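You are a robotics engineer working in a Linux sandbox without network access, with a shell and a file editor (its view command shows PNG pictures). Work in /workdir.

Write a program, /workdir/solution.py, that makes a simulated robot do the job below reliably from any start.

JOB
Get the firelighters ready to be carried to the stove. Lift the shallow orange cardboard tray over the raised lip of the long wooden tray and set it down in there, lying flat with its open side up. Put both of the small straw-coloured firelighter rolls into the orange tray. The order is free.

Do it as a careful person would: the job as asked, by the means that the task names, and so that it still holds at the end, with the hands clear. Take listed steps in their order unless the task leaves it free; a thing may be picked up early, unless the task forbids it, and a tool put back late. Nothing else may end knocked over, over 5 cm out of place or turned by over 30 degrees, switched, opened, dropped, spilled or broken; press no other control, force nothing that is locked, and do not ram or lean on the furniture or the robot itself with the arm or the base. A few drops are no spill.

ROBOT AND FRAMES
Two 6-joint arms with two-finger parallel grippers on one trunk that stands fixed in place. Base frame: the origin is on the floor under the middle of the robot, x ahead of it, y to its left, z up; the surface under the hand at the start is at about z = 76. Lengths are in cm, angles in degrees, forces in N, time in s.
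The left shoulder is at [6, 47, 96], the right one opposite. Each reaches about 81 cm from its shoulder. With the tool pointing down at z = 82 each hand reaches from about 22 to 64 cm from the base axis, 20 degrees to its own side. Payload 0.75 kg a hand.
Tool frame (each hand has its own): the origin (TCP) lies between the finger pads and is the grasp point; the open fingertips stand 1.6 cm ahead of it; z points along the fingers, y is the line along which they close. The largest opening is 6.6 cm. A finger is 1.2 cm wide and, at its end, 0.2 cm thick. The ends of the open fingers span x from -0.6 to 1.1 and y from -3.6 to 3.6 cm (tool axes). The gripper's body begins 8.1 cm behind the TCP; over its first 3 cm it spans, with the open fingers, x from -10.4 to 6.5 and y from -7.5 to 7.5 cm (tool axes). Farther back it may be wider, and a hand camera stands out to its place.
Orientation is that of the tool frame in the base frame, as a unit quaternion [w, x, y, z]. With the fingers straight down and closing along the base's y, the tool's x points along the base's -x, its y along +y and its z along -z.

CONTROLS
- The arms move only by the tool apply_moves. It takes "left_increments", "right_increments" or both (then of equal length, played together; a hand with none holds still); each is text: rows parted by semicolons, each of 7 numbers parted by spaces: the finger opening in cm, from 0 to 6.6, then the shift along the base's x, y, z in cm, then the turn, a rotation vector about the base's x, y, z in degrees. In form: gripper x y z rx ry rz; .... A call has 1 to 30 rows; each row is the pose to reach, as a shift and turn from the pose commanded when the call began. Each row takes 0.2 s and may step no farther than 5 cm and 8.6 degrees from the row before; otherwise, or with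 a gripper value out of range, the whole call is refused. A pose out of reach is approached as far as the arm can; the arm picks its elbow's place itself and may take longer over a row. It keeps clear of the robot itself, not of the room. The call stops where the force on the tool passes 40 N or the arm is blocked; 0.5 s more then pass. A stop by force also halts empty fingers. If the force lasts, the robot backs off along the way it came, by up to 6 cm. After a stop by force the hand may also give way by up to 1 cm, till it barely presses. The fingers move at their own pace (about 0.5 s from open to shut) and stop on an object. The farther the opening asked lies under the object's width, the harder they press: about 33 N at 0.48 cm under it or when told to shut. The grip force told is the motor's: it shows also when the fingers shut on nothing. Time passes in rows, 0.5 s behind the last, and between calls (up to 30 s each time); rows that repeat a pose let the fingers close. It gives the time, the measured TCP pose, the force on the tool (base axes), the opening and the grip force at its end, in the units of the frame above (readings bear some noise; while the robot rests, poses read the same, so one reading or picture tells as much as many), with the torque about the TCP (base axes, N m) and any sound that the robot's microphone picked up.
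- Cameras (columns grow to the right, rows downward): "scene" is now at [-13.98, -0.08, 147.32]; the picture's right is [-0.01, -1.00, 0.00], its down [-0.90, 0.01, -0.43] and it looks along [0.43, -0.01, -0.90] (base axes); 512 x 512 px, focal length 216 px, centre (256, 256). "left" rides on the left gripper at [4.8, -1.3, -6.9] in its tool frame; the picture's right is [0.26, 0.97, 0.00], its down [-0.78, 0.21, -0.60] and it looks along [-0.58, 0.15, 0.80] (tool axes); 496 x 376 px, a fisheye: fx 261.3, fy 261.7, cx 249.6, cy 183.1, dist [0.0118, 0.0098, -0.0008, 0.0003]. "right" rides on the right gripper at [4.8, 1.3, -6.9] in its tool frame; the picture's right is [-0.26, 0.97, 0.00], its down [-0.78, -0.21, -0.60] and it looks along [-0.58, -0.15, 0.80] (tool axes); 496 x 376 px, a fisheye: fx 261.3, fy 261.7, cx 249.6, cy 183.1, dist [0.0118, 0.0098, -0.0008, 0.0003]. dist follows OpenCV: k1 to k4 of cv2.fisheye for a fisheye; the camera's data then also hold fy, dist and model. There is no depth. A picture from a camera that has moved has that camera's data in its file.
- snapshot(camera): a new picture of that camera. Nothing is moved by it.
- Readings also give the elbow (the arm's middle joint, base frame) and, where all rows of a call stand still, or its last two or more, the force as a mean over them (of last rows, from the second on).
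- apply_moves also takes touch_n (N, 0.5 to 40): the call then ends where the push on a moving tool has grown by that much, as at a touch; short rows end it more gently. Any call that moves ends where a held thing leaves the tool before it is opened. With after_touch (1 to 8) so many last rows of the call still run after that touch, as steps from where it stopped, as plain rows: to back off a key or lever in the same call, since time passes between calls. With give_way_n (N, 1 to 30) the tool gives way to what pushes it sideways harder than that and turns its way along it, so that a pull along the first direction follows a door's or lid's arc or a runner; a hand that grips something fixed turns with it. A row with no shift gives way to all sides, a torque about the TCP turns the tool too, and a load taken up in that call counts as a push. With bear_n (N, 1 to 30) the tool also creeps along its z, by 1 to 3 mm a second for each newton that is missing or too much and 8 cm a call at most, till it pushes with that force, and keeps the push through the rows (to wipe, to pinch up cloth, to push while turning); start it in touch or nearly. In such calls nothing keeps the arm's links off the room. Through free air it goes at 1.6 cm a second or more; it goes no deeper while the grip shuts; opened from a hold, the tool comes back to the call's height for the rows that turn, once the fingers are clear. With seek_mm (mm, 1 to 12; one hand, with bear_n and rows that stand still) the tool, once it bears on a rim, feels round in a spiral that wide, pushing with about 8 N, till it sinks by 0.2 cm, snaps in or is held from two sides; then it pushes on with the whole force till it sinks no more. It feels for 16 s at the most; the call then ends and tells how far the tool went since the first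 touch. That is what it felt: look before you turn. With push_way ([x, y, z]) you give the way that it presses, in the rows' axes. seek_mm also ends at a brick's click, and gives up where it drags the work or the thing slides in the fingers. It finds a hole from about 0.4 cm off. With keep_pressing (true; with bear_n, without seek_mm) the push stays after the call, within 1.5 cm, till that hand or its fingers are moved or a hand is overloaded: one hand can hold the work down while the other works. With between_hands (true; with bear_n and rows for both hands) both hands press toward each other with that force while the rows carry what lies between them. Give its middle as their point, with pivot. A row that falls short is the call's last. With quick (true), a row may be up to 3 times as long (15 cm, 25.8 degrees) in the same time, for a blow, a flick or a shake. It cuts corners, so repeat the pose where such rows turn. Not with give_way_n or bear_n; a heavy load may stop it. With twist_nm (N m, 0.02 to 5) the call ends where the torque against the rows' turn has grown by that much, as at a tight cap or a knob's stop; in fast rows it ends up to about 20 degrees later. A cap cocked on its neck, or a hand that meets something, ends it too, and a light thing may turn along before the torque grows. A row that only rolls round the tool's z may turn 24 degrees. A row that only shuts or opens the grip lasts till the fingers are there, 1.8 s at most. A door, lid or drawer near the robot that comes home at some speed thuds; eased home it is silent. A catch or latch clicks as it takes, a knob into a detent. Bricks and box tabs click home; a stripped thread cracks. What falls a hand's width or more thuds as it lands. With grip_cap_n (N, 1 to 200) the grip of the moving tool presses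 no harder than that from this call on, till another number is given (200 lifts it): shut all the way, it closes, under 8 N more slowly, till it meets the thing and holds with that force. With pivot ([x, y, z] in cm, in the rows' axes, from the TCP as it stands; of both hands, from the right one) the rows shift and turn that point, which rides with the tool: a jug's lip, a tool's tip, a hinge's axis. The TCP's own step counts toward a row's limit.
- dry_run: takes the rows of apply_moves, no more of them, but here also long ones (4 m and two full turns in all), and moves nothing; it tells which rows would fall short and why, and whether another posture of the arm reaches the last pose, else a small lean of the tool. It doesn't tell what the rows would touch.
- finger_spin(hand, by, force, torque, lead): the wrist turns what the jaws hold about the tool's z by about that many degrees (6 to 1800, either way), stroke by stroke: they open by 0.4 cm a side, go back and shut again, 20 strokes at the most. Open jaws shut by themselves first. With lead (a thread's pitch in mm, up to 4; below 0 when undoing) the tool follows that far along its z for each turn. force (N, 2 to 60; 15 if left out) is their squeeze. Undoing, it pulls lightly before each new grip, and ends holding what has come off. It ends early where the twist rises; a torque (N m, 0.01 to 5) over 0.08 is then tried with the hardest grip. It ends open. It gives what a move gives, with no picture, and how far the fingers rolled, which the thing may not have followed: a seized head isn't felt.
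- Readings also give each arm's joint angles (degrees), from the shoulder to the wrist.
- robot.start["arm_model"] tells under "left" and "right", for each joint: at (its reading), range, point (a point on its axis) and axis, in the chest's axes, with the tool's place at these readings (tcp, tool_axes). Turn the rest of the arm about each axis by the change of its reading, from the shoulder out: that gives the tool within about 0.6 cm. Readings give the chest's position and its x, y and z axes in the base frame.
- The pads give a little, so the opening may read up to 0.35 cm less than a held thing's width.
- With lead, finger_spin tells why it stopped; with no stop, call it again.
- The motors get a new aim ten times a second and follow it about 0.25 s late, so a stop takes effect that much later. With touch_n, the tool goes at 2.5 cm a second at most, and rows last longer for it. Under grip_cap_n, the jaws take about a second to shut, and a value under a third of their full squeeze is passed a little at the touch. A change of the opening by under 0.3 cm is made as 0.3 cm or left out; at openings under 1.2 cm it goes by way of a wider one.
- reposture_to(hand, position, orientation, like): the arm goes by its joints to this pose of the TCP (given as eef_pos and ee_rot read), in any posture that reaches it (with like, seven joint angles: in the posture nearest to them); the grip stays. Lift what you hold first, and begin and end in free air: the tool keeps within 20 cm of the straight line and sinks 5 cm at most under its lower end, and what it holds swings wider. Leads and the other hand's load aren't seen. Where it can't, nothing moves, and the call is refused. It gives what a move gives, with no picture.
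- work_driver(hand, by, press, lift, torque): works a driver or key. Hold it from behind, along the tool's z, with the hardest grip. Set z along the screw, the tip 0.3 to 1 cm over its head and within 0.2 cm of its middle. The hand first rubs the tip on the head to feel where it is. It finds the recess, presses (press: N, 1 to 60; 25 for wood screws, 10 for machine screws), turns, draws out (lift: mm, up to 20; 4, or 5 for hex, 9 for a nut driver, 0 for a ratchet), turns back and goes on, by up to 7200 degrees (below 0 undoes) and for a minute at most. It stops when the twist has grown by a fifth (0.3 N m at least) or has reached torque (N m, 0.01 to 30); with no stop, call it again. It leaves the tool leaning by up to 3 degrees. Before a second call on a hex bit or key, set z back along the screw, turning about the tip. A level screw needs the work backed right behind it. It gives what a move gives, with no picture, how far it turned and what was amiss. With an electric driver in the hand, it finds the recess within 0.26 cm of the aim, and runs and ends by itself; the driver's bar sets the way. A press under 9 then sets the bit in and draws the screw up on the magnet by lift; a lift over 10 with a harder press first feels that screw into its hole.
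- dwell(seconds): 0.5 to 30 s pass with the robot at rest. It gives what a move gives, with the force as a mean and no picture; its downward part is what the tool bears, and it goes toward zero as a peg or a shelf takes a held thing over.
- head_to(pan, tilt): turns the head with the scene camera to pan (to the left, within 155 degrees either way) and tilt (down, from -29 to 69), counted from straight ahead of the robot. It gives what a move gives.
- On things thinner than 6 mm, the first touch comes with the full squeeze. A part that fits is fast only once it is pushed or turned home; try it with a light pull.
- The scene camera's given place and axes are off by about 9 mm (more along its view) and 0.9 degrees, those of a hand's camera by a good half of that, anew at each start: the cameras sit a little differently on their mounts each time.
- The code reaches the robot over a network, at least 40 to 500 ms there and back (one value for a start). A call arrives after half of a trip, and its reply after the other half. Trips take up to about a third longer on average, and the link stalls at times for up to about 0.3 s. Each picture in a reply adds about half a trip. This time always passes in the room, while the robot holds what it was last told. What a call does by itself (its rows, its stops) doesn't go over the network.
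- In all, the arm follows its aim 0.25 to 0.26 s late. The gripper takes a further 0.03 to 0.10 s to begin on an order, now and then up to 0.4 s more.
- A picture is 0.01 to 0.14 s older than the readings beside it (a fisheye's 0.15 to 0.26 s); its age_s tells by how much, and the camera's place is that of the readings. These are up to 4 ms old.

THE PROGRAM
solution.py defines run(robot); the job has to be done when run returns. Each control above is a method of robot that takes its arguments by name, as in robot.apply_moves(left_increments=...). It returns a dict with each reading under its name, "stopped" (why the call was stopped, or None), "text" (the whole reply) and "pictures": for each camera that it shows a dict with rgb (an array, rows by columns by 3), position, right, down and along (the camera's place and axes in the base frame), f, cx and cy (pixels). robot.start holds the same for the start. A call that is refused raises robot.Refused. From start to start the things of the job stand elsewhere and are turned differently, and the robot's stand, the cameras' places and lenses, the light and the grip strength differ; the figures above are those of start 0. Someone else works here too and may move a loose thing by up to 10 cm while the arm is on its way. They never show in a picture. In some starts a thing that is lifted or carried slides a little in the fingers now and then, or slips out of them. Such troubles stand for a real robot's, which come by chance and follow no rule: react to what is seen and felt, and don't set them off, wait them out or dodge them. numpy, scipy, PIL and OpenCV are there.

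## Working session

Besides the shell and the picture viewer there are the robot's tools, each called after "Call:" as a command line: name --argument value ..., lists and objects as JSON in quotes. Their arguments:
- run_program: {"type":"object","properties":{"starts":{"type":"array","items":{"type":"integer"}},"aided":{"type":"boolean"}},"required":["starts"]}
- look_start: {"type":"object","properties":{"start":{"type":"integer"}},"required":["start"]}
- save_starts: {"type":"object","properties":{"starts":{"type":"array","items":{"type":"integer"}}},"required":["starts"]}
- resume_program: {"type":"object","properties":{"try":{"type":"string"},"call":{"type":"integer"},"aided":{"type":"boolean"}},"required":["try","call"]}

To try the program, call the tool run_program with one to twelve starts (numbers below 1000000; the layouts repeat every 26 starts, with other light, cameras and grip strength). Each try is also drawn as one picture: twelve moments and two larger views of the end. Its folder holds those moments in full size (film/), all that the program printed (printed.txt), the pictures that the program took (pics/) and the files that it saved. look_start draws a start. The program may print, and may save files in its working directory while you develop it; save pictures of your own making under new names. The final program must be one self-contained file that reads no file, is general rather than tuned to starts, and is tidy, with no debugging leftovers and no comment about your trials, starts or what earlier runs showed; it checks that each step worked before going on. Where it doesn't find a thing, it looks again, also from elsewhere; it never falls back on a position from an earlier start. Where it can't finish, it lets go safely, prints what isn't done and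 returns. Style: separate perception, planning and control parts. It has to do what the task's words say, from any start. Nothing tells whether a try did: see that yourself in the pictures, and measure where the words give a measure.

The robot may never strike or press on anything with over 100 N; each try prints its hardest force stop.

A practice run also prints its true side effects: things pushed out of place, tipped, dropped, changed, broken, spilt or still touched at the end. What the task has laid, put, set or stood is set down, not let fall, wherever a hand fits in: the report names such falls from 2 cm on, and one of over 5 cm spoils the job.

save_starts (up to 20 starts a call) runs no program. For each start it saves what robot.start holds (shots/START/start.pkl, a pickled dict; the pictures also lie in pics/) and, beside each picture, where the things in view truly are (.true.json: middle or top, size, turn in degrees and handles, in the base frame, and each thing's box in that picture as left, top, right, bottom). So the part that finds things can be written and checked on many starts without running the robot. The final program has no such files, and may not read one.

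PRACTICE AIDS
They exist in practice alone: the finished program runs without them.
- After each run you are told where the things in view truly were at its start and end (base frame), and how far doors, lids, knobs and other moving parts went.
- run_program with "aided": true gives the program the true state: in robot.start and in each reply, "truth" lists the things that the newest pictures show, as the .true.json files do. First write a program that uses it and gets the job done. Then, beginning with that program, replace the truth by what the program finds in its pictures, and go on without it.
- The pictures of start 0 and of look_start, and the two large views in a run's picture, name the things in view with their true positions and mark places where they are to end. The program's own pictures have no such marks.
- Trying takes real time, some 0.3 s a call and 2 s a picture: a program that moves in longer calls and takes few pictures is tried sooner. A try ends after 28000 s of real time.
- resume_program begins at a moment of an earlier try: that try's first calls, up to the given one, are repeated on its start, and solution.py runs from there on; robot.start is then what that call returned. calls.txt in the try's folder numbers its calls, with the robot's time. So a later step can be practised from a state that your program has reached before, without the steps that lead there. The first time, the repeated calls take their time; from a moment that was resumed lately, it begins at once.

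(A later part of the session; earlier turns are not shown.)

```bash
cd /workdir && cat src/2d_rolls.py src/2f_scene.py
```

```text
# ======================================================================================
# Perception: the rolls
# ======================================================================================

ROLL_CORE = ((-2.6, 2.6), (-0.75, 0.75))
ROLL_SIDES = [((-2.6, 2.6), (1.7, 2.7)), ((-2.6, 2.6), (-2.7, -1.7)),
              ((3.6, 4.6), (-1.0, 1.0)), ((-4.6, -3.6), (-1.0, 1.0))]


def yellow_spots(top, yaws, least):
    """Roll-sized spots that are yellower than what lies round them, as (contrast, roll)."""
    if not top.seen.any():
        return []
    yellowness = np.where(top.seen, top.yellowness, np.median(top.yellowness[top.seen]))
    contrasts = []
    for yaw in yaws:
        sides = np.sort([averaged(yellowness, top.area.patch(yaw, *side)) for side in ROLL_SIDES], axis=0)
        contrasts.append(averaged(yellowness, top.area.patch(yaw, *ROLL_CORE)) - sides[2:].mean(0))
    contrast, turn = np.max(contrasts, axis=0), np.argmax(contrasts, axis=0)
    peaks = (contrast == ndimage.maximum_filter(contrast, int(3.2 / top.area.cell) | 1)) & (contrast > least)
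    return [(contrast[i, j], Thing(ROLL, level_poses(*top.points[i, j], yaws[turn[i, j]]))) for i, j in np.argwhere(peaks)]


def footprint(top, roll, half_length, half_width):
    return np.all(np.abs(roll.local(top.points)[..., :2]) < (half_length, half_width), axis=-1)


def off_rim(top, tray, part):
    """A factor that doubts a spot on the wooden tray's rim, which is pale and narrow too."""
    on_rim = tray.distance(top.lifted_to(tray.centre[2] + TRAY.half[2])[part]) < 0.5
    return 1 - 0.8 * ramp(on_rim.mean(), 0.25, 0.6)


def likely_rolls(view, tray, carton):
    """What looks like a roll from afar, as (likeness, roll): yellowish, lumpy and on its own."""
    top = Overhead(view, Area(WORK_MIDDLE + 1.4 * UP, WORK_HALF, 0.4))
    explained = top.covered_by(tray, 1.0) | top.covered_by(carton, 1.0) | grown(top.off_table(), 3)
    busy = top.busy() & ~explained
    redness = top.map(view.redness)
    found = []
    for contrast, roll in yellow_spots(top, np.arange(0, 180, 15), 0.025):
        core, body = footprint(top, roll, 2.6, 0.9), footprint(top, roll, 3.0, 1.3)
        ring = footprint(top, roll, 6.0, 4.4) & ~footprint(top, roll, 4.2, 2.6)
        likeness = (min(contrast, 0.09) * ramp(top.roughness[body].mean(), 0.025, 0.07)
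                    * (1 - 0.7 * ramp(busy[ring].mean(), 0.1, 0.45))
                    * (1 - 0.8 * ramp(np.percentile(top.yellowness[core], 80), 0.2, 0.28))
                    * (1 - ramp(redness[core].mean(), 0.36, 0.52))
                    * ramp(top.seen[body].mean(), 0.6, 0.95) * off_rim(top, tray, core))
        found.append((likeness, lying(ROLL, *roll.centre[:2], roll.yaw, tray)))
    return found


def best_first(spots):
    return [roll for _, roll in sorted(spots, key=lambda spot: -spot[0])]


def apart(rolls):
    """Of rolls that overlap, the first."""
    kept = []
    for roll in rolls:
        axis = transform(roll.pose, np.linspace((-2, 0, 0), (2, 0, 0), 5)) * (1, 1, 0)
        if all(other.distance(axis).min() > 0.3 for other in kept):
            kept.append(roll)
    return kept


def centred_on(patch, top, roll):
    """The roll moved onto the part of a patch that lies round it, with that part and its length and width."""
    for _ in range(3):
        body = patch & footprint(top, roll, 4.4, 1.9)
        if body.sum() < 50:
            return None
        points = top.points[body][:, :2]
        spread, axes = np.linalg.eigh(np.cov(points.T))
        roll = Thing(ROLL, level_poses(*points.mean(0), roll.centre[2], np.degrees(np.arctan2(*axes[::-1, 1]))))
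    return roll, body, np.sqrt(12 * spread[::-1])


def rolls_in_sight(view, middle, tray):
    """The rolls that a hand camera sees round this point, taken to lie at its height; the clearest first."""
    top = Overhead(view, Area(middle + 0.3 * UP, (11, 11), 0.2))
    top.yellowness = ndimage.grey_closing(top.yellowness, footprint=grown(np.pad([[True]], 3), 3))    # fills highlights
    redness = top.map(view.redness)
    found = []
    for contrast, spot in yellow_spots(top, np.arange(0, 180, 10), 0.035):
        level = top.yellowness[footprint(top, spot, 2.6, 0.75)].mean() - 0.45 * contrast
        fitted = centred_on(ndimage.binary_opening((top.yellowness > level) & top.seen, np.ones((3, 3))), top, spot)
        if fitted is None:
            continue
        roll, body, (length, width) = fitted
        likeness = (ramp(contrast, 0.03, 0.08) * ramp(np.median(top.yellowness[body]), 0.07, 0.125)
                    * hump(np.median(redness[body]), -0.05, 0.08, 0.40, 0.48)
                    * hump(length, 4.0, 5.5, 9.0, 10.0) * hump(width, 1.2, 1.8, 2.8, 3.5)
                    * ramp(top.roughness[body].mean(), 0.04, 0.1)
                    * max(off_rim(top, tray, body), ramp(contrast, 0.1, 0.14)))
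        DBG.setdefault('f',[]).append((roll.centre[:2],np.array([likeness,contrast,length,width,np.median(redness[body]),top.roughness[body].mean(),np.median(top.yellowness[body])])))
        if likeness > 0.3:
            found.append((likeness * contrast, Thing(ROLL, shifted(roll.pose, -0.3 * UP), measured=True)))
    return apart(best_first(found))


def slid_roll(view, roll, tool):
    """A held roll, shifted along itself to where the hand camera sees its end; as it was if that is not clear."""
    outward = roll.pose[:3, 0] * np.sign(roll.pose[:3, 0] @ tool[:3, 0])
    slides = np.arange(-3.4, 3.4, 0.1)
    strip = roll.centre + (ROLL.half[0] + slides)[:, None, None] * outward + np.array([[-0.4], [0], [0.4]]) * roll.pose[:3, 1]
    redness = view.at(view.redness, view.project(strip + 0.5 * UP)).mean(1)
    rise = np.convolve(np.clip(redness, 0.28, ORANGE), np.repeat([1, -1], 6) / 6, "valid")
    DBG['rise']=rise.max()
    if rise.max() < 0.1:
        return roll
    first = np.argmax((rise > 0.1) & (rise == ndimage.maximum_filter1d(rise, 11)))
    return Thing(ROLL, shifted(roll.pose, slides[first + 6] * outward))


# ======================================================================================
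# Perception: what is where
# ======================================================================================

ROLL_COUNT = 2


class Scene:
    """The things of the job, as the head camera places them, with what the hand cameras have added."""

    def __init__(self):
        self.tray = self.carton = self.ground = None
        self.packed = []            # rolls seen lying in the carton
        self.loose = []             # where the other rolls most likely are
        self.doubted = []           # spots where a close look showed no roll
        self.disturbed = False      # something was handled since the last close look at the carton

    @property
    def things(self):
        return [self.tray, self.carton, *self.packed, *self.loose]

    @property
    def carton_at_tray(self):
        outline = transform(self.carton.pose, underside(CARTON))
        return self.tray.surrounds(outline, TRAY.wall + 1.0).any()

    @property
    def carton_seated(self):
        """Whether the carton lies flat on the floor of the wooden tray."""
        low = self.carton.centre[2] < self.tray.centre[2] + 1.0
        return low and self.carton.tilt < LEVEL and self.tray.surrounds(self.carton.corners, 1.3).all()

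    @property
    def left_to_do(self):
        missing = ROLL_COUNT - len(self.packed)
        return ([] if self.carton_seated else ["the orange tray does not lie flat in the wooden tray"]) + (
            [f"{missing} of the rolls not in the orange tray"] if missing else [])

    def move_carton(self, carton):
        """Take a new pose for the carton; what is in it goes along."""
        if self.carton is None:
            self.carton = carton
            return
        carton = carton.facing_like(self.carton)
        for roll in self.packed:
            roll.pose = carton.pose @ np.linalg.inv(self.carton.pose) @ roll.pose
        self.carton.pose, self.carton.measured = carton.pose, carton.measured

    def follow_tray(self, view):
        """Find the tray again; a carton in it goes along. Tells whether it has been moved."""
        tray = find_tray(view, self.tray)
        if tray is None:
            return False
        tray = tray.facing_like(self.tray)
        if self.carton_seated and not self.carton.measured:
            self.move_carton(Thing(CARTON, tray.pose @ np.linalg.inv(self.tray.pose) @ self.carton.pose))
        moved = norm(tray.corners - self.tray.corners).max() > 1.8
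        self.tray.pose = tray.pose
        return moved

    def survey(self, view):
        """Take in a picture of the whole table. Tells whether it shows the tray and the carton."""
        self.tray = (self.tray and find_tray(view, self.tray)) or find_tray(view)
        if self.tray is None:
            return False
        if self.carton is None or not self.carton.measured or self.carton.tilt < LEVEL and not self.perched:
            carton, misfit = find_carton(view, self.tray)
            if misfit > 60:
                return False
            self.move_carton(carton)

        spots = [(likeness * 0.25 ** sum(norm(roll.centre - spot) < 2.5 for spot in self.doubted), roll)
                 for likeness, roll in likely_rolls(view, self.tray, self.carton)
                 if not self.carton.surrounds(roll.centre, 1.0)]
        DBG['spots']=sorted([(round(l,3),r.centre[:2].round()) for l,r in spots],key=lambda s:-s[0])[:4]
        known = [roll for roll in self.loose if roll.measured]
        self.set_loose(known + best_first(spot for spot in spots if spot[0] > 0.02))
        self.ground = Ground(view, self.things)
        return True

    @property
    def perched(self):
        return self.carton.centre[2] > self.tray.centre[2] + 1.0

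    def set_loose(self, rolls):
        self.loose = apart(rolls)[:ROLL_COUNT - len(self.packed)]

    def sort_rolls(self, view, middle):
        """Take in which rolls a hand camera sees in the carton, and which elsewhere round this point."""
        seen = rolls_in_sight(view, middle, self.tray)
        ends = np.array([(-2.6, 0, 0), (2.6, 0, 0)])
        inside = [roll for roll in seen if self.carton.surrounds(transform(roll.pose, ends), 0.2).all()]
        unseen = [roll for roll in self.packed if not view.shows(view.project(transform(roll.pose, ends))).all()]
        self.packed = apart(inside + unseen)[:ROLL_COUNT]
        outside = [roll for roll in seen if roll not in inside and view.shows(view.project(transform(roll.pose, ends))).all()]
        self.set_loose(outside + self.loose)


class Cameras:
    """Takes pictures and places them in the scene's frame."""

    def __init__(self, link):
        self.link = link
        self.mount_errors = {}
        self.open_fingers = {hand: [link.readings["pictures"][hand]] for hand in HANDS}

    def head_view(self):
        return View(self.link.picture("scene"))

    def hand_view(self, arm):
        picture = self.link.picture(arm.hand)
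        picture = dict(picture, position=picture["position"] - self.link.offset)
        if self.mount_errors.get(arm.hand) is None and arm.gap > WIDE_OPEN - 0.2:
            self.open_fingers[arm.hand].append(picture)
            self.mount_errors[arm.hand] = measure_mount_error(self.open_fingers[arm.hand], arm.pose)
        mount_error = self.mount_errors.get(arm.hand)
        return hand_view(picture, np.zeros(3) if mount_error is None else mount_error, arm.pose, arm.gap)
```

```bash
cd /workdir && cat src/5_job.py
```

```text
# ======================================================================================
# Control: the job
# ======================================================================================

MAX_ROUNDS = 22
HEAD_POSES = ((0, 55), (0, 66), (18, 50), (-18, 50))
CLEAR_Z = 89.0                  # at this height the hand is clear of the things of the job
FIRST_LOOK, LAST_LOOK = 9.0, 3.3    # heights over a grasp or a place from which the hand checks its aim
MAX_OFFSET, MAX_DRIFT = 5.5, 2.8    # between the head camera and the arms; its change from one look to the next


def parking_pose(hand):
    """Beside the table's middle, out of the head camera's way."""
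    return pose((24.0, 38.0 if hand == "left" else -38.0, 103.0)) @ POINTING_DOWN


def on_target(tool, target, across=0.45, along=0.7):
    error = difference(tool, target)
    x, y, _ = (error[:3] * (1, 1, 0)) @ tool[:3, :3]
    return abs(x) < along and abs(y) < across and abs(error[5]) < 5.0


class Job:
    def __init__(self, robot):
        self.link = Link(robot)
        self.arms = {hand: Arm(self.link, hand) for hand in HANDS}
        self.cameras = Cameras(self.link)
        self.scene = Scene()
        self.failed_grasps = []
        self.registered = False     # whether the link's offset has been measured
        self.head_pose = None
        self.searches = 0

    @property
    def planner(self):
        return Planner({hand: arm.reach for hand, arm in self.arms.items()}, self.link.offset, self.scene, self.failed_grasps)

    def run(self):
        """Tells what is left undone."""
        for _ in range(MAX_ROUNDS):
            try:
                self.withdraw()
                if not self.survey():
                    return ["the wooden tray and the orange tray were not both found"]
                if self.scene.disturbed and self.scene.carton_at_tray:
                    self.inspect()
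                elif not self.scene.left_to_do:
                    return []
                elif transfer := self.planner.next_transfer():
                    self.move(transfer)
                elif not self.search():
                    break
            except Setback as setback:
                print(f"Looking again: {setback}")
        return self.scene.left_to_do or ["the result could not be checked"]

    def withdraw(self, but=None):
        """Open the hands and take them out of the way."""
        for arm in self.arms.values():
            if arm is not but and norm(arm.reading[:3, 3] - parking_pose(arm.hand)[:3, 3]) > 4.0:
                arm.rise(CLEAR_Z)
                arm.opening = WIDE_OPEN
                arm.follow(parking_pose(arm.hand), TRAVEL_STEP)

    # ---- looking ----

    def survey(self):
        """Look over the table, from other head poses if something is missing."""
        for head_pose in HEAD_POSES:
            if head_pose != self.head_pose:
                self.link.call("head_to", pan=head_pose[0], tilt=head_pose[1])
                self.head_pose = head_pose
            found = self.scene.survey(self.cameras.head_view())
            note('survey', self)
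            if found and len(self.scene.packed + self.scene.loose) >= ROLL_COUNT - self.scene.disturbed:
                return True
        return found

    def register(self, expected, seen, drift=MAX_DRIFT):
        """Take the step from where a thing was expected to where the hand finds it into the offset.

        Tells whether that step was small enough; if not, the thing has been moved.
        """
        step = (seen.centre - expected.centre) * (1, 1, 0)
        if norm(self.link.offset + step) > MAX_OFFSET or self.registered and norm(step) > drift:
            self.registered = False
            return False
        self.link.offset = self.link.offset + step
        self.registered = True
        seen.pose = shifted(seen.pose, -step)
        return True

    def sight_carton(self, view):
        """Measure the carton with a hand camera. Tells whether it is where it was expected."""
        scene = self.scene
        seen = carton_in_sight(view, scene.carton, scene.tray)
        note('carton', self, seen)
        if seen is None:
            scene.carton.measured = False
            return False
        flat = lying(CARTON, *seen.centre[:2], seen.yaw, scene.tray)
        if seen.tilt < LEVEL and seen.centre[2] < flat.centre[2] + 2.0:
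            seen = flat
        was_flat = scene.carton.tilt < LEVEL and not scene.perched
        in_place = seen is not flat and was_flat or self.register(scene.carton, seen)
        scene.move_carton(replace(seen, measured=True))
        return in_place

    def sight_roll(self, view, roll):
        """Measure a roll with a hand camera. Tells whether it is where it was expected."""
        rolls = [seen for seen in rolls_in_sight(view, roll.centre, self.scene.tray)
                 if all(norm(seen.centre - packed.centre) > 1.5 for packed in self.scene.packed)]
        seen = min(rolls, key=lambda seen: norm(seen.centre - roll.centre), default=None)
        note('roll', self, seen, roll)
        if seen is not None and self.register(roll, seen):
            roll.pose, roll.measured = seen.facing_like(roll).pose, True
            return True
        self.scene.doubted.append(roll.centre)
        roll.measured = False
        return False

    def look_at(self, thing):
        """Bring a hand camera over a thing; gives its view, or None if no hand gets there."""
        choice = self.planner.viewpoint(thing, {hand: arm.pose for hand, arm in self.arms.items()})
        if choice is None:
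            return None
        arm, tool = self.arms[choice[0]], choice[1]
        self.withdraw(but=arm)
        arm.rise(CLEAR_Z)
        arm.opening = WIDE_OPEN
        arm.go(tool)
        return self.cameras.hand_view(arm)

    def inspect(self):
        """See from close by how the carton lies and which rolls are in it."""
        scene = self.scene
        view = self.look_at(scene.carton)
        offset = self.link.offset
        if view is None or not self.sight_carton(view):
            raise Setback("the orange tray is not where it was expected")
        view.eye = view.eye + offset - self.link.offset
        if scene.carton.tilt < LEVEL:
            scene.sort_rolls(view, scene.carton.centre + (CARTON.floor_z + ROLL.half[2]) * UP)
        scene.disturbed = False
        note('inspect', self)

    def search(self):
        """Look with the hand cameras where the head camera cannot see. Tells whether that was worth trying."""
        scene = self.scene
        self.searches += 1
        if self.searches > 2:
            return False
        for roll in scene.loose:
            scene.doubted.append(roll.centre)
        scene.loose = []
        self.inspect()
        spots = [scene.tray.centre + side * scene.tray.pose[:3, 0] for side in (-8, 8)]
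        spots += [np.array([x, y]) for x, y in product((26, 42), (16, 0, -16))]
        for x, y, *_ in spots:
            if len(scene.packed + scene.loose) >= ROLL_COUNT:
                break
            spot = lying(ROLL, x, y, 90, scene.tray)
            if view := self.look_at(spot):
                seen = rolls_in_sight(view, spot.centre, scene.tray)
                scene.set_loose(scene.loose + [roll for roll in seen if not scene.carton.surrounds(roll.centre, 1.0)])
        return True

    # ---- handling ----

    def move(self, transfer):
        """Pick a thing up and set it down at its place, or else back where it was."""
        arm, thing = self.arms[transfer.hand], transfer.thing
        note('plan', self, transfer)
        self.come_over(arm, transfer)
        origin = thing.pose
        try:
            self.grasp(arm, transfer)
            self.bring(arm, transfer)
        except Setback:
            if self.holds(arm, thing):
                transfer.place = origin
                self.carry(arm, transfer)
                self.lower(arm, transfer)
            raise
        finally:
            arm.grip(max(arm.opening, HANDLING[thing.shape].release))
            self.scene.disturbed, thing.measured = True, False
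        if thing is self.scene.carton:
            self.scene.move_carton(Thing(CARTON, transfer.place))
        else:
            self.scene.loose.remove(thing)
        if transfer.container:
            self.inspect()

    def come_over(self, arm, transfer):
        """Bring the fingers just over the grasp, correcting by sight."""
        thing = transfer.thing

        def over(height):
            return shifted(thing.pose @ transfer.grasp, height * UP)

        def sight():
            view = self.cameras.hand_view(arm)
            if not (self.sight_carton(view) if thing.shape is CARTON else self.sight_roll(view, thing)):
                raise Setback(f"the {thing.shape.name} is not where it was expected")

        arm.opening = WIDE_OPEN
        toward_camera = pose((1.5, 0, 0))
        arm.go(over(FIRST_LOOK + 2.5) @ toward_camera)
        arm.come_down(over(FIRST_LOOK) @ toward_camera)
        sight()
        if not self.planner.grasp_holds_good(transfer):
            self.failed_grasps.append(over(0))
            raise Setback(f"the {thing.shape.name} needs another grasp")
        arm.opening = transfer.opening
        for _ in range(4):
            arm.come_down(over(LAST_LOOK))
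            sight()
            note('aim', self, difference(arm.pose, over(LAST_LOOK)))
            if on_target(arm.pose, over(LAST_LOOK)):
                return
        if not on_target(arm.pose, over(LAST_LOOK), 1.0, 1.5):
            self.failed_grasps.append(over(0))
            raise Setback(f"the hand does not get over the {thing.shape.name}")

    def holds(self, arm, thing):
        least, most = HANDLING[thing.shape].held
        return arm.opening == 0 and least < arm.gap < most

    def grasp(self, arm, transfer):
        thing, handling = transfer.thing, HANDLING[transfer.thing.shape]
        target = thing.pose @ transfer.grasp
        short = arm.settle(target)
        note('settled', self, short)
        if short < 0.7:
            arm.grip(0, grip_cap_n=handling.squeeze)
            if arm.gap > handling.held[1]:    # the fingertips drag on the ground
                arm.rise(arm.height + 0.4)
                arm.grip(0)
        if not self.holds(arm, thing):
            self.failed_grasps.append(target)
            raise Setback(f"the fingers did not get the {thing.shape.name}")
        transfer.grasp = np.linalg.inv(thing.pose) @ shifted(target, (arm.height - target[2, 3]) * UP)

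    def load(self, arm, transfer, view=None):
        """Where the held thing is now. Puts the transfer's grasp right if it has slid in the fingers."""
        shape, tool = transfer.thing.shape, arm.pose
        if not self.holds(arm, transfer.thing):
            raise Setback(f"the {shape.name} has slipped out of the fingers")
        load = Thing(shape, tool @ np.linalg.inv(transfer.grasp))
        if view is None:
            return load
        if shape is ROLL:
            load = slid_roll(view, load, tool)
            transfer.grasp = np.linalg.inv(load.pose) @ tool
        elif seen := held_carton(view, load, tool):
            load = seen
            pinch = transform(tool, FINGERTIP[None] - 0.6 * UP)[0]
            transfer.grasp = np.linalg.inv(load.levelled(pinch)) @ tool
        note('load', self, load, transfer)
        return load

    def carry(self, arm, transfer):
        """Lift the load over everything in its way and take it over its place."""
        load = self.load(arm, transfer)
        for _ in range(3):
            height = self.planner.carrying_height(transfer, arm.pose, np.linalg.inv(arm.pose) @ load.pose)
            if arm.height > height - 0.4:
                break
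            arm.rise(height)
            load = self.load(arm, transfer, self.cameras.hand_view(arm) if load.shape is CARTON else None)
        target = transfer.place @ transfer.grasp
        arm.go(shifted(target, (max(arm.command[2, 3] + arm.trail[2], height) - target[2, 3]) * UP), CARRY_STEP)

    def sight_place(self, arm, transfer):
        """Measure the load against its container. Gives the load, or None if the container has been moved."""
        scene, container = self.scene, transfer.container
        view = self.cameras.hand_view(arm)
        load = self.load(arm, transfer, view)
        within = np.linalg.inv(container.pose) @ transfer.place if container else None
        if container is scene.carton:
            if not self.sight_carton(view):
                scene.follow_tray(self.cameras.head_view())
                return None
        else:
            head_view = self.cameras.head_view()
            if scene.follow_tray(head_view):
                return None
            seen = carried_carton(head_view, load) if container else None
            note('carried', self, seen, load)
            if seen and self.register(seen, load, drift=np.inf):
                transfer.grasp = pose(turn=wrapped(load.yaw - seen.yaw) * UP) @ transfer.grasp
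        if container:
            transfer.place = container.pose @ within
        return load

    def line_up(self, arm, transfer):
        """Bring the load just over its place, correcting by sight. Tells whether that place is still there."""
        for look in range(5):
            load = self.sight_place(arm, transfer)
            if load is None:
                return False
            target = transfer.place @ transfer.grasp
            note('over', self, difference(arm.pose, target))
            if look and on_target(arm.pose, target, 0.55, 0.55) or look == 4:
                return on_target(arm.pose, target, 1.2, 1.2)
            height = target[2, 3] + LAST_LOOK
            if transfer.container is self.scene.tray:
                height = arm.height + RIM_Z + 1.0 - load.corners[:, 2].min()
            arm.come_down(shifted(target, (height - target[2, 3]) * UP))

    def lower(self, arm, transfer):
        """Lower the load onto its place. Tells how much higher than that it has come to rest."""
        short = arm.settle(shifted(transfer.place @ transfer.grasp, -0.2 * UP))
        note('lowered', self, short)
        return short

    def bring(self, arm, transfer):
        """Carry the load to its place till it rests there; the fingers stay shut."""
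        for attempt in range(5):
            self.carry(arm, transfer)
            if not self.line_up(arm, transfer):
                transfer.place = self.planner.other_place(transfer)
                if transfer.place is None:
                    break
            elif self.lower(arm, transfer) < 1.0 + 0.4 * attempt:
                if transfer.thing.shape is ROLL or not self.holds(arm, transfer.thing):
                    return
                if self.load(arm, transfer, self.cameras.hand_view(arm)).tilt < 1.5 * LEVEL:
                    return
        raise Setback(f"the {transfer.thing.shape.name} does not come to rest at its place")


def run(robot):
    job = Job(robot)
    undone = job.run()
    try:
        job.withdraw()
    except Setback as setback:
        undone.append(f"the hands are not clear: {setback}")
    print("Not done: " + "; ".join(undone) if undone else "Done: the orange tray lies in the wooden tray with both rolls in it.")
```

```bash
cd /workdir && cat src/3_planning.py src/4_arm.py
```

```text
# ======================================================================================
# Planning
# ======================================================================================

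HOVER = 10.0                              # the hand comes to and leaves a place this high above it
MIN_CLEARANCE = 0.35
AMPLE_CLEARANCE = 2.0
RELAY_COST = 2.0


def lean_and_heading(tools):
    """Split tool orientations into a lean from the vertical (rotation vector) and a heading about it."""
    along, across = tools[..., :3, 2], tools[..., :3, 0]
    axis = np.cross(-UP, along)
    angle = np.degrees(np.arctan2(norm(axis), -along[..., 2]))
    lean = axis * (angle / np.maximum(norm(axis), 1e-9))[..., None]
    upright = across - (along - UP) * (-across[..., 2] / (1 - along[..., 2]))[..., None]
    return lean, np.degrees(np.arctan2(-upright[..., 1], -upright[..., 0]))


class Reach:
    """Which tool poses an arm can take, and the ways between them."""

    def __init__(self, model, chest):
        joints = np.array(model["point"])
        self.shoulder = joints[1] + chest
        self.span = norm(joints[3] - joints[1]) + norm(joints[5] - joints[3])
        self.hand_length = norm(np.array(model["tcp"]) - joints[5])

    def to_wrist(self, tools):
        return tools[..., :3, 3] - self.hand_length * tools[..., :3, 2] - self.shoulder

    def bearing(self, tools):
        wrist = self.to_wrist(tools)
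        return np.degrees(np.arctan2(wrist[..., 1], wrist[..., 0]))

    def cost(self, tools):
        """How awkward it is to work at these poses; infinite where the arm cannot."""
        lean, heading = lean_and_heading(tools)
        twist = np.abs(wrapped(heading - self.bearing(tools)))
        wrist = self.to_wrist(shifted(tools, HOVER * UP))
        spare = self.span - norm(wrist)
        inward = -np.sum(tools[..., :3, 2] * wrist, -1) / norm(wrist)
        cost = (np.maximum(6.0 - spare, 0) / 4) ** 2 + (norm(lean) / 25) ** 2 + 0.5 * (twist / 150) ** 4
        return np.where((spare > 1.0) & (twist < 155) & (norm(lean) < 42) & (inward < 0.55), cost, np.inf)

    def way(self, start, end, shares):
        """Poses along the straight way; the hand turns the way round that the wrist allows."""
        ends = np.array([start, end])
        lean, heading = lean_and_heading(ends)
        heading = self.bearing(ends) + wrapped(heading - self.bearing(ends))
        mix = np.column_stack([1 - shares, shares])
        return pose(mix @ ends[:, :3, 3], mix @ lean) @ pose(turn=(mix @ heading)[:, None] * UP) @ POINTING_DOWN


@dataclass
class Options:
    """Poses to choose from, with what speaks against each."""
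    poses: np.ndarray
    costs: np.ndarray

    def __getitem__(self, which):
        return Options(self.poses[which], self.costs[which])

    def feasible(self):
        return self[np.isfinite(self.costs)]


def wall_grasps():
    """Pinches on the carton's walls, in the carton's frame. The hand may lean along the wall."""
    poses, costs = [], []
    for wall, flip, place, lean in product(range(4), (0, 180), (-1, -0.5, 0, 0.5, 1), range(-35, 36, 7)):
        half_length, half_depth = CARTON.half[:2] if wall % 2 == 0 else CARTON.half[1::-1]
        along = place * (half_length - 2.6)
        height = CARTON.floor_z + 0.45 + 0.6 * abs(np.sin(np.radians(lean)))
        poses.append(pose(turn=90 * wall * UP) @ pose((along, half_depth - CARTON.wall / 2, height), (0, lean, 0))
                     @ pose(turn=flip * UP) @ POINTING_DOWN @ pose(-FINGERTIP))
        costs.append((along / 4) ** 2)
    return Options(np.array(poses), np.array(costs))


def roll_grasps():
    """Grasps across a roll, in the roll's frame."""
    poses, costs = [], []
    for flip, along, pitch, bank in product((0, 180), (-1, 0, 1), range(-35, 36, 7), range(-18, 19, 9)):
        height = -ROLL.half[2] + 0.45 + 0.6 * abs(np.sin(np.radians(pitch))) + 2.0 * abs(np.sin(np.radians(bank)))
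        poses.append(pose((0, 0, height), (bank, 0, 0)) @ pose((along, 0, 0), (0, pitch, 0))
                     @ pose(turn=flip * UP) @ POINTING_DOWN @ pose(-FINGERTIP))
        costs.append(0.3 * along ** 2 + (bank / 18) ** 2)
    return Options(np.array(poses), np.array(costs))


@dataclass(frozen=True)
class Handling:
    """How a kind of thing is gripped."""
    grasps: Options
    openings: tuple     # on the way down, the preferred one first
    release: float      # opening for letting go
    squeeze: float      # N
    held: tuple         # range of the opening while the thing is in the fingers


HANDLING = {
    CARTON: Handling(wall_grasps(), openings=(3.8, 2.4), release=1.8, squeeze=14.0, held=(0.08, 1.0)),
    ROLL: Handling(roll_grasps(), openings=(5.6, 4.2), release=3.6, squeeze=10.0, held=(1.5, 3.8)),
}


def places_within(shape, container):
    """Poses for a thing on the floor of its container."""
    z = container.shape.floor_z + shape.half[2]
    if shape is CARTON:
        spots = [(x, y, yaw, (x / 6) ** 2)
                 for x, y, yaw in product((-5, -2.5, 0, 2.5, 5), (-0.8, 0, 0.8), (0, 180))]
    else:
        spots = [(end * x, 0, yaw, 0.005 * abs(wrapped(2 * yaw - 180)) + 2.0 * max(2.9 - x, 0))
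                 for end, x, yaw in product((-1, 1), (2.2, 2.9, 3.4), (60, 90, 120, 240, 270, 300))]
        spots += [(end * 2.6, y, yaw, 0.6) for end, y, yaw in product((-1, 1), (-1.2, 0, 1.2), (0, 180))]
    x, y, yaw, costs = np.array(spots, float).T
    return Options(container.pose @ level_poses(x, y, z, yaw), costs)


@dataclass
class Transfer:
    """One pick and place."""
    hand: str
    thing: Thing
    grasp: np.ndarray       # the tool in the thing's frame
    opening: float
    place: np.ndarray       # where the thing is to lie
    container: Thing        # None for a place on the table
    cost: float


class Planner:
    """Chooses hands, grasps and places in the scene's frame; the arms' readings lie off it by the offset."""

    def __init__(self, reaches, offset, scene, failed_grasps):
        self.reaches, self.offset, self.scene, self.failed_grasps = reaches, offset, scene, failed_grasps
        self.deck = Thing(DECK.shape, shifted(DECK.pose, -offset))

    def reach_cost(self, hand, tools):
        return self.reaches[hand].cost(shifted(tools, self.offset))

    def clearance(self, points, without=None):
        """Least distance from each set of points (..., n, 3) to the room and the things in it."""
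        distances = [thing.distance(points) for thing in [self.deck, *self.scene.things] if thing is not without]
        return np.min(distances + [self.scene.ground.distance(points)], axis=(0, -1))

    @staticmethod
    def crowding(clearance):
        return np.where(clearance > MIN_CLEARANCE, np.maximum(AMPLE_CLEARANCE - clearance, 0) ** 2, np.inf)

    def tool_costs(self, hand, tools, opening, without=None):
        costs = self.reach_cost(hand, tools)
        flat_costs, flat_tools, body = costs.reshape(-1), tools.reshape(-1, 4, 4), gripper_points(opening)
        reachable = np.flatnonzero(np.isfinite(flat_costs))
        for part in np.array_split(reachable, 1 + len(reachable) // 500):
            flat_costs[part] += self.crowding(self.clearance(transform(flat_tools[part], body), without))
        return flat_costs.reshape(costs.shape)

    def pick_costs(self, hand, thing):
        """The cost of each grasp on a thing, and the opening to come down with."""
        handling = HANDLING[thing.shape]
        tools = thing.pose @ handling.grasps.poses
        passed = None if thing.shape.wall else thing
        costs = np.array([self.tool_costs(hand, tools, opening, passed) + 0.8 * rank
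                          for rank, opening in enumerate(handling.openings)])
        for failed in self.failed_grasps:
            costs += 1.5 * (norm(tools[:, :3, 3] - failed[:3, 3]) < 2.5) * (tools[:, :3, 0] @ failed[:3, 0] > 0.8)
        return handling.grasps.costs + costs.min(0), np.array(handling.openings)[costs.argmin(0)]

    def roomy(self, thing, places):
        """The places where the thing itself fits, the tight ones at a higher cost."""
        outline = transform(places.poses, underside(thing.shape))
        weight = 1.0 if thing.shape is CARTON else 0.5
        return Options(places.poses, places.costs + weight * self.crowding(self.clearance(outline, thing))).feasible()

    def put_costs(self, hand, thing, grasps, places):
        """Costs (place, grasp) of setting a thing down."""
        tools = places.poses[:, None] @ grasps[None]
        return places.costs[:, None] + self.tool_costs(hand, tools, HANDLING[thing.shape].release, thing)

    def best_transfer(self, hand, thing, places, container):
        costs, openings = self.pick_costs(hand, thing)
        usable = np.argsort(costs)[:min(120, np.isfinite(costs).sum())]
        if not len(usable) or not len(places.costs):
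            return None
        grasps = HANDLING[thing.shape].grasps.poses[usable]
        total = costs[usable] + self.put_costs(hand, thing, grasps, places)
        place, grasp = np.unravel_index(total.argmin(), total.shape)
        if np.isinf(total[place, grasp]):
            return None
        return Transfer(hand, thing, grasps[grasp], openings[usable[grasp]], places.poses[place], container,
                        total[place, grasp])

    def table_places(self, thing):
        """Free places on the table between the arms."""
        x, y, yaw = np.meshgrid(np.arange(22, 56, 1.5), np.arange(-18, 18.1, 1.5), np.arange(0, 180, 22.5))
        poses = level_poses(x.ravel(), y.ravel(), TABLE_Z + thing.shape.half[2], yaw.ravel())
        room = self.scene.ground.room(transform(poses, underside(thing.shape))).min(-1)
        in_tray = self.scene.tray.surrounds(poses[:, :3, 3])
        costs = np.where((room > 1.0) & ~in_tray, (np.maximum(4.0 - room, 0) / 2) ** 2, np.inf)
        return self.roomy(thing, Options(poses, costs).feasible())

    def relay(self, first, second, thing, places):
        """The first hand sets the thing down where the second can take it on to one of the places."""
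        handling = HANDLING[thing.shape]
        onward = handling.grasps.costs + self.put_costs(second, thing, handling.grasps.poses, places).min(0)
        grasps = Options(handling.grasps.poses, onward).feasible()
        stops = self.table_places(thing)
        if not len(grasps.costs) or not len(stops.costs):
            return None
        grasps = grasps[np.argsort(grasps.costs)[:60]]
        tools = stops.poses[:, None] @ grasps.poses[None]
        way = 0.02 * norm(stops.poses[:, :3, 3] - thing.centre)
        first_reach = self.reach_cost(first, stops.poses[:, None] @ handling.grasps.poses[None, ::7]).min(1)
        rough = stops.costs + way + first_reach + (grasps.costs + self.reach_cost(second, tools)).min(1)
        short_list = np.argsort(rough)[:120]
        pick = (grasps.costs + self.tool_costs(second, tools[short_list], handling.openings[0], thing)).min(1)
        stops = Options(stops.poses[short_list], (stops.costs + way)[short_list] + pick + RELAY_COST).feasible()
        stops = stops[np.argsort(stops.costs)[:60]]
        both_ways = Options(np.concatenate([stops.poses, stops.poses @ pose(turn=180 * UP)]), np.tile(stops.costs, 2))
        return self.best_transfer(first, thing, both_ways, None)

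    def toward(self, thing, container):
        """The best next transfer on the way of a thing into its container."""
        places = self.roomy(thing, places_within(thing.shape, container))
        if not len(places.costs):
            return None
        direct = cheapest(self.best_transfer(hand, thing, places, container) for hand in self.reaches)
        if direct and direct.cost < 2 * RELAY_COST:
            return direct
        near, far = sorted(self.reaches, key=lambda hand: norm(container.centre - self.reaches[hand].shoulder))
        return cheapest([direct, self.relay(far, near, thing, places)])

    def next_transfer(self):
        """The carton goes first, unless rolls have to be cleared out of its way."""
        scene = self.scene
        transfer = None if scene.carton_seated else self.toward(scene.carton, scene.tray)
        if transfer is None and scene.carton.tilt < LEVEL:
            transfer = cheapest(self.toward(roll, scene.carton) for roll in scene.loose)
        return transfer

    def grasp_holds_good(self, transfer):
        """Whether the planned grasp still has room and reach where the thing is now known to be."""
        thing = transfer.thing
        tool = thing.pose @ transfer.grasp
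        clearance = self.clearance(transform(tool, gripper_points(transfer.opening)), None if thing.shape.wall else thing)
        return clearance > 0.05 and np.isfinite(self.reach_cost(transfer.hand, shifted(tool, -3.0 * UP)))

    def other_place(self, transfer):
        """The best place for what the hand holds, now that the scene has changed; None if there is none."""
        thing = transfer.thing
        if transfer.container:
            places = self.roomy(thing, places_within(thing.shape, transfer.container))
        else:
            places = self.table_places(thing)
            places.costs += 0.2 * norm(places.poses[:, :3, :] - transfer.place[:3, :]).sum(-1)
        costs = self.put_costs(transfer.hand, thing, transfer.grasp[None], places)[:, 0]
        return places.poses[costs.argmin()] if np.isfinite(costs).any() else None

    def carrying_height(self, transfer, tool, load):
        """The lowest height of the tool at which it and its load, in the tool's frame, pass over everything."""
        body = np.concatenate([gripper_points(HANDLING[transfer.thing.shape].release),
                               transform(load, underside(transfer.thing.shape))])
        target = transfer.place @ transfer.grasp
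        way = self.reaches[transfer.hand].way(*shifted([tool, target], self.offset), np.linspace(0, 1, 25))
        way = shifted(way, -self.offset - way[:, 2:3, 3] * UP)
        swept = transform(way, body).reshape(-1, 3)
        heights = RIM_Z + 1.7 - swept[:, 2].min() + np.arange(0, 9, 2)
        clearances = np.array([self.clearance(swept + height * UP, transfer.thing) for height in heights])
        return heights[np.argmax(np.minimum(clearances, 1.5))]

    def viewpoint(self, thing, tools):
        """The hand and the pose from which to look at a thing, given where the tools are now."""
        headings, leans = np.meshgrid(np.arange(0, 360, 15), (0, 10, 20, 30))
        choices = []
        for hand, tool in tools.items():
            axis = np.cross(thing.centre - self.reaches[hand].shoulder, UP)
            poses = (pose(thing.centre, leans.reshape(-1, 1) * axis / norm(axis)) @ pose(turn=headings.reshape(-1, 1) * UP)
                     @ POINTING_DOWN @ pose((0, 0, -13.5)))
            costs = (self.tool_costs(hand, poses, WIDE_OPEN) + (poses[:, :3, 0] @ thing.pose[:3, 0]) ** 2
                     + 0.03 * norm(poses[:, :3, 3] - tool[:3, 3]) + 0.3 * norm(poses[:, :3, 0] - tool[:3, 0]))
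            choices.append((costs.min(), hand, poses[costs.argmin()]))
        cost, hand, tool = min(choices, key=lambda choice: choice[0])
        return (hand, tool) if np.isfinite(cost) else None


def cheapest(transfers):
    return min(filter(None, transfers), key=lambda transfer: transfer.cost, default=None)


# ======================================================================================
# Control: the arms
# ======================================================================================

ROWS_PER_CALL = 21
TRAVEL_STEP, CARRY_STEP, FINE_STEP = 3.5, 2.5, 0.6    # longest shift of a row
TURN_STEP = 8.0
RISE_LAG = 2.4          # friction keeps a rising tool about this far below its command
TOUCH_N = 24.0          # friction alone changes the force reading by nearly this much
BEARING_N = 10.0        # an upward force that friction does not explain


class Setback(Exception):
    """A step did not work out; the table has to be looked at anew."""


class Link:
    """The robot's controls, and its newest readings."""

    def __init__(self, robot):
        self.robot, self.readings = robot, robot.start
        self.offset = np.zeros(3)    # from where the head camera places a thing to where the arms find it

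    def call(self, control, **arguments):
        try:
            reply = getattr(self.robot, control)(**arguments)
        except self.robot.Refused as refusal:
            raise Setback(f"{control} was refused: {refusal}") from refusal
        if "left_eef_pos" in reply:
            self.readings = reply
        return reply

    def picture(self, camera):
        return self.call("snapshot", camera=camera)["pictures"][camera]


class Arm:
    """Moves one tool to poses in the scene's frame, allowing for the way it trails its command."""

    def __init__(self, link, hand):
        self.link, self.hand = link, hand
        self.reach = Reach(link.readings["arm_model"][hand], np.array(link.readings["chest position"]))
        self.command = self.reading
        self.opening = WIDE_OPEN
        self.trail = np.zeros(6)    # from the command to the tool, as last seen after coming down

    @property
    def reading(self):
        w, x, y, z = self.link.readings[f"{self.hand}_ee_rot"]
        return pose(self.link.readings[f"{self.hand}_eef_pos"], Rotation.from_quat([x, y, z, w]).as_rotvec(degrees=True))

    @property
    def pose(self):
        return shifted(self.reading, -self.link.offset)

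    @property
    def height(self):
        return self.pose[2, 3]

    @property
    def gap(self):
        return self.link.readings[f"{self.hand}_finger_gap"]

    @property
    def lift_force(self):
        return self.link.readings[f"{self.hand}_contact_force"][2]

    def rows(self, poses):
        steps = (difference(self.command, target) for target in poses)
        text = "; ".join(" ".join(f"{value:.3f}" for value in (self.opening, *step)) for step in steps)
        return {f"{self.hand}_increments": text}

    def follow(self, target, step, **options):
        """Lead the command to the target, easing in and out. Tells whether it got there."""
        probe = self.reach.way(self.command, target, np.linspace(0, 1, 13))
        parts = np.array([difference(a, b) for a, b in zip(probe, probe[1:])])
        count = 12 * max(norm(parts[:, :3]).max() / step, norm(parts[:, 3:]).max() / TURN_STEP)
        speeds = np.concatenate([[0.35, 0.7], np.ones(max(int(np.ceil(count - 2.1)), 0)), [0.7, 0.35]])
        way = self.reach.way(self.command, target, np.cumsum(speeds) / speeds.sum())
        for poses in np.array_split(way, int(np.ceil(len(way) / ROWS_PER_CALL))):
            reply = self.link.call("apply_moves", **self.rows(poses), **options)
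            if reply["stopped"] or "out of reach" in reply["text"]:
                passed = [self.command, *poses]
                self.command = min(passed, key=lambda row: norm(difference(row, self.reading) * [1, 1, 1, .1, .1, .1]))
                if reply["stopped"] and "touch_n" not in options:
                    raise Setback(f"the {self.hand} hand was stopped: {reply['stopped']}")
                return False
            self.command = poses[-1]
        return True

    def go(self, target, step=TRAVEL_STEP, **options):
        return self.follow(displaced(shifted(target, self.link.offset), -self.trail), step, **options)

    def come_down(self, target, step=CARRY_STEP, **options):
        arrived = self.go(target, step, **options)
        if arrived:
            self.trail = difference(self.command, self.reading)
        return arrived

    def settle(self, target):
        """Come down slowly to the target, or till the tool bears on something. Tells the height left."""
        for _ in range(4):
            self.come_down(target, FINE_STEP, touch_n=TOUCH_N)
            if self.height < target[2, 3] + 0.35 or self.lift_force > BEARING_N:
                break
        return self.height - target[2, 3]

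    def rise(self, height, step=CARRY_STEP):
        """Go straight up to at least this height, as far as the arm reaches."""
        for _ in range(3):
            missing = height - self.height
            by = max(height + RISE_LAG - self.command[2, 3], missing)
            if missing < 0.3 or not self.follow(shifted(self.command, by * UP), step):
                break

    def grip(self, opening, **options):
        self.opening = opening
        self.link.call("apply_moves", **self.rows([self.command]), **options)
```

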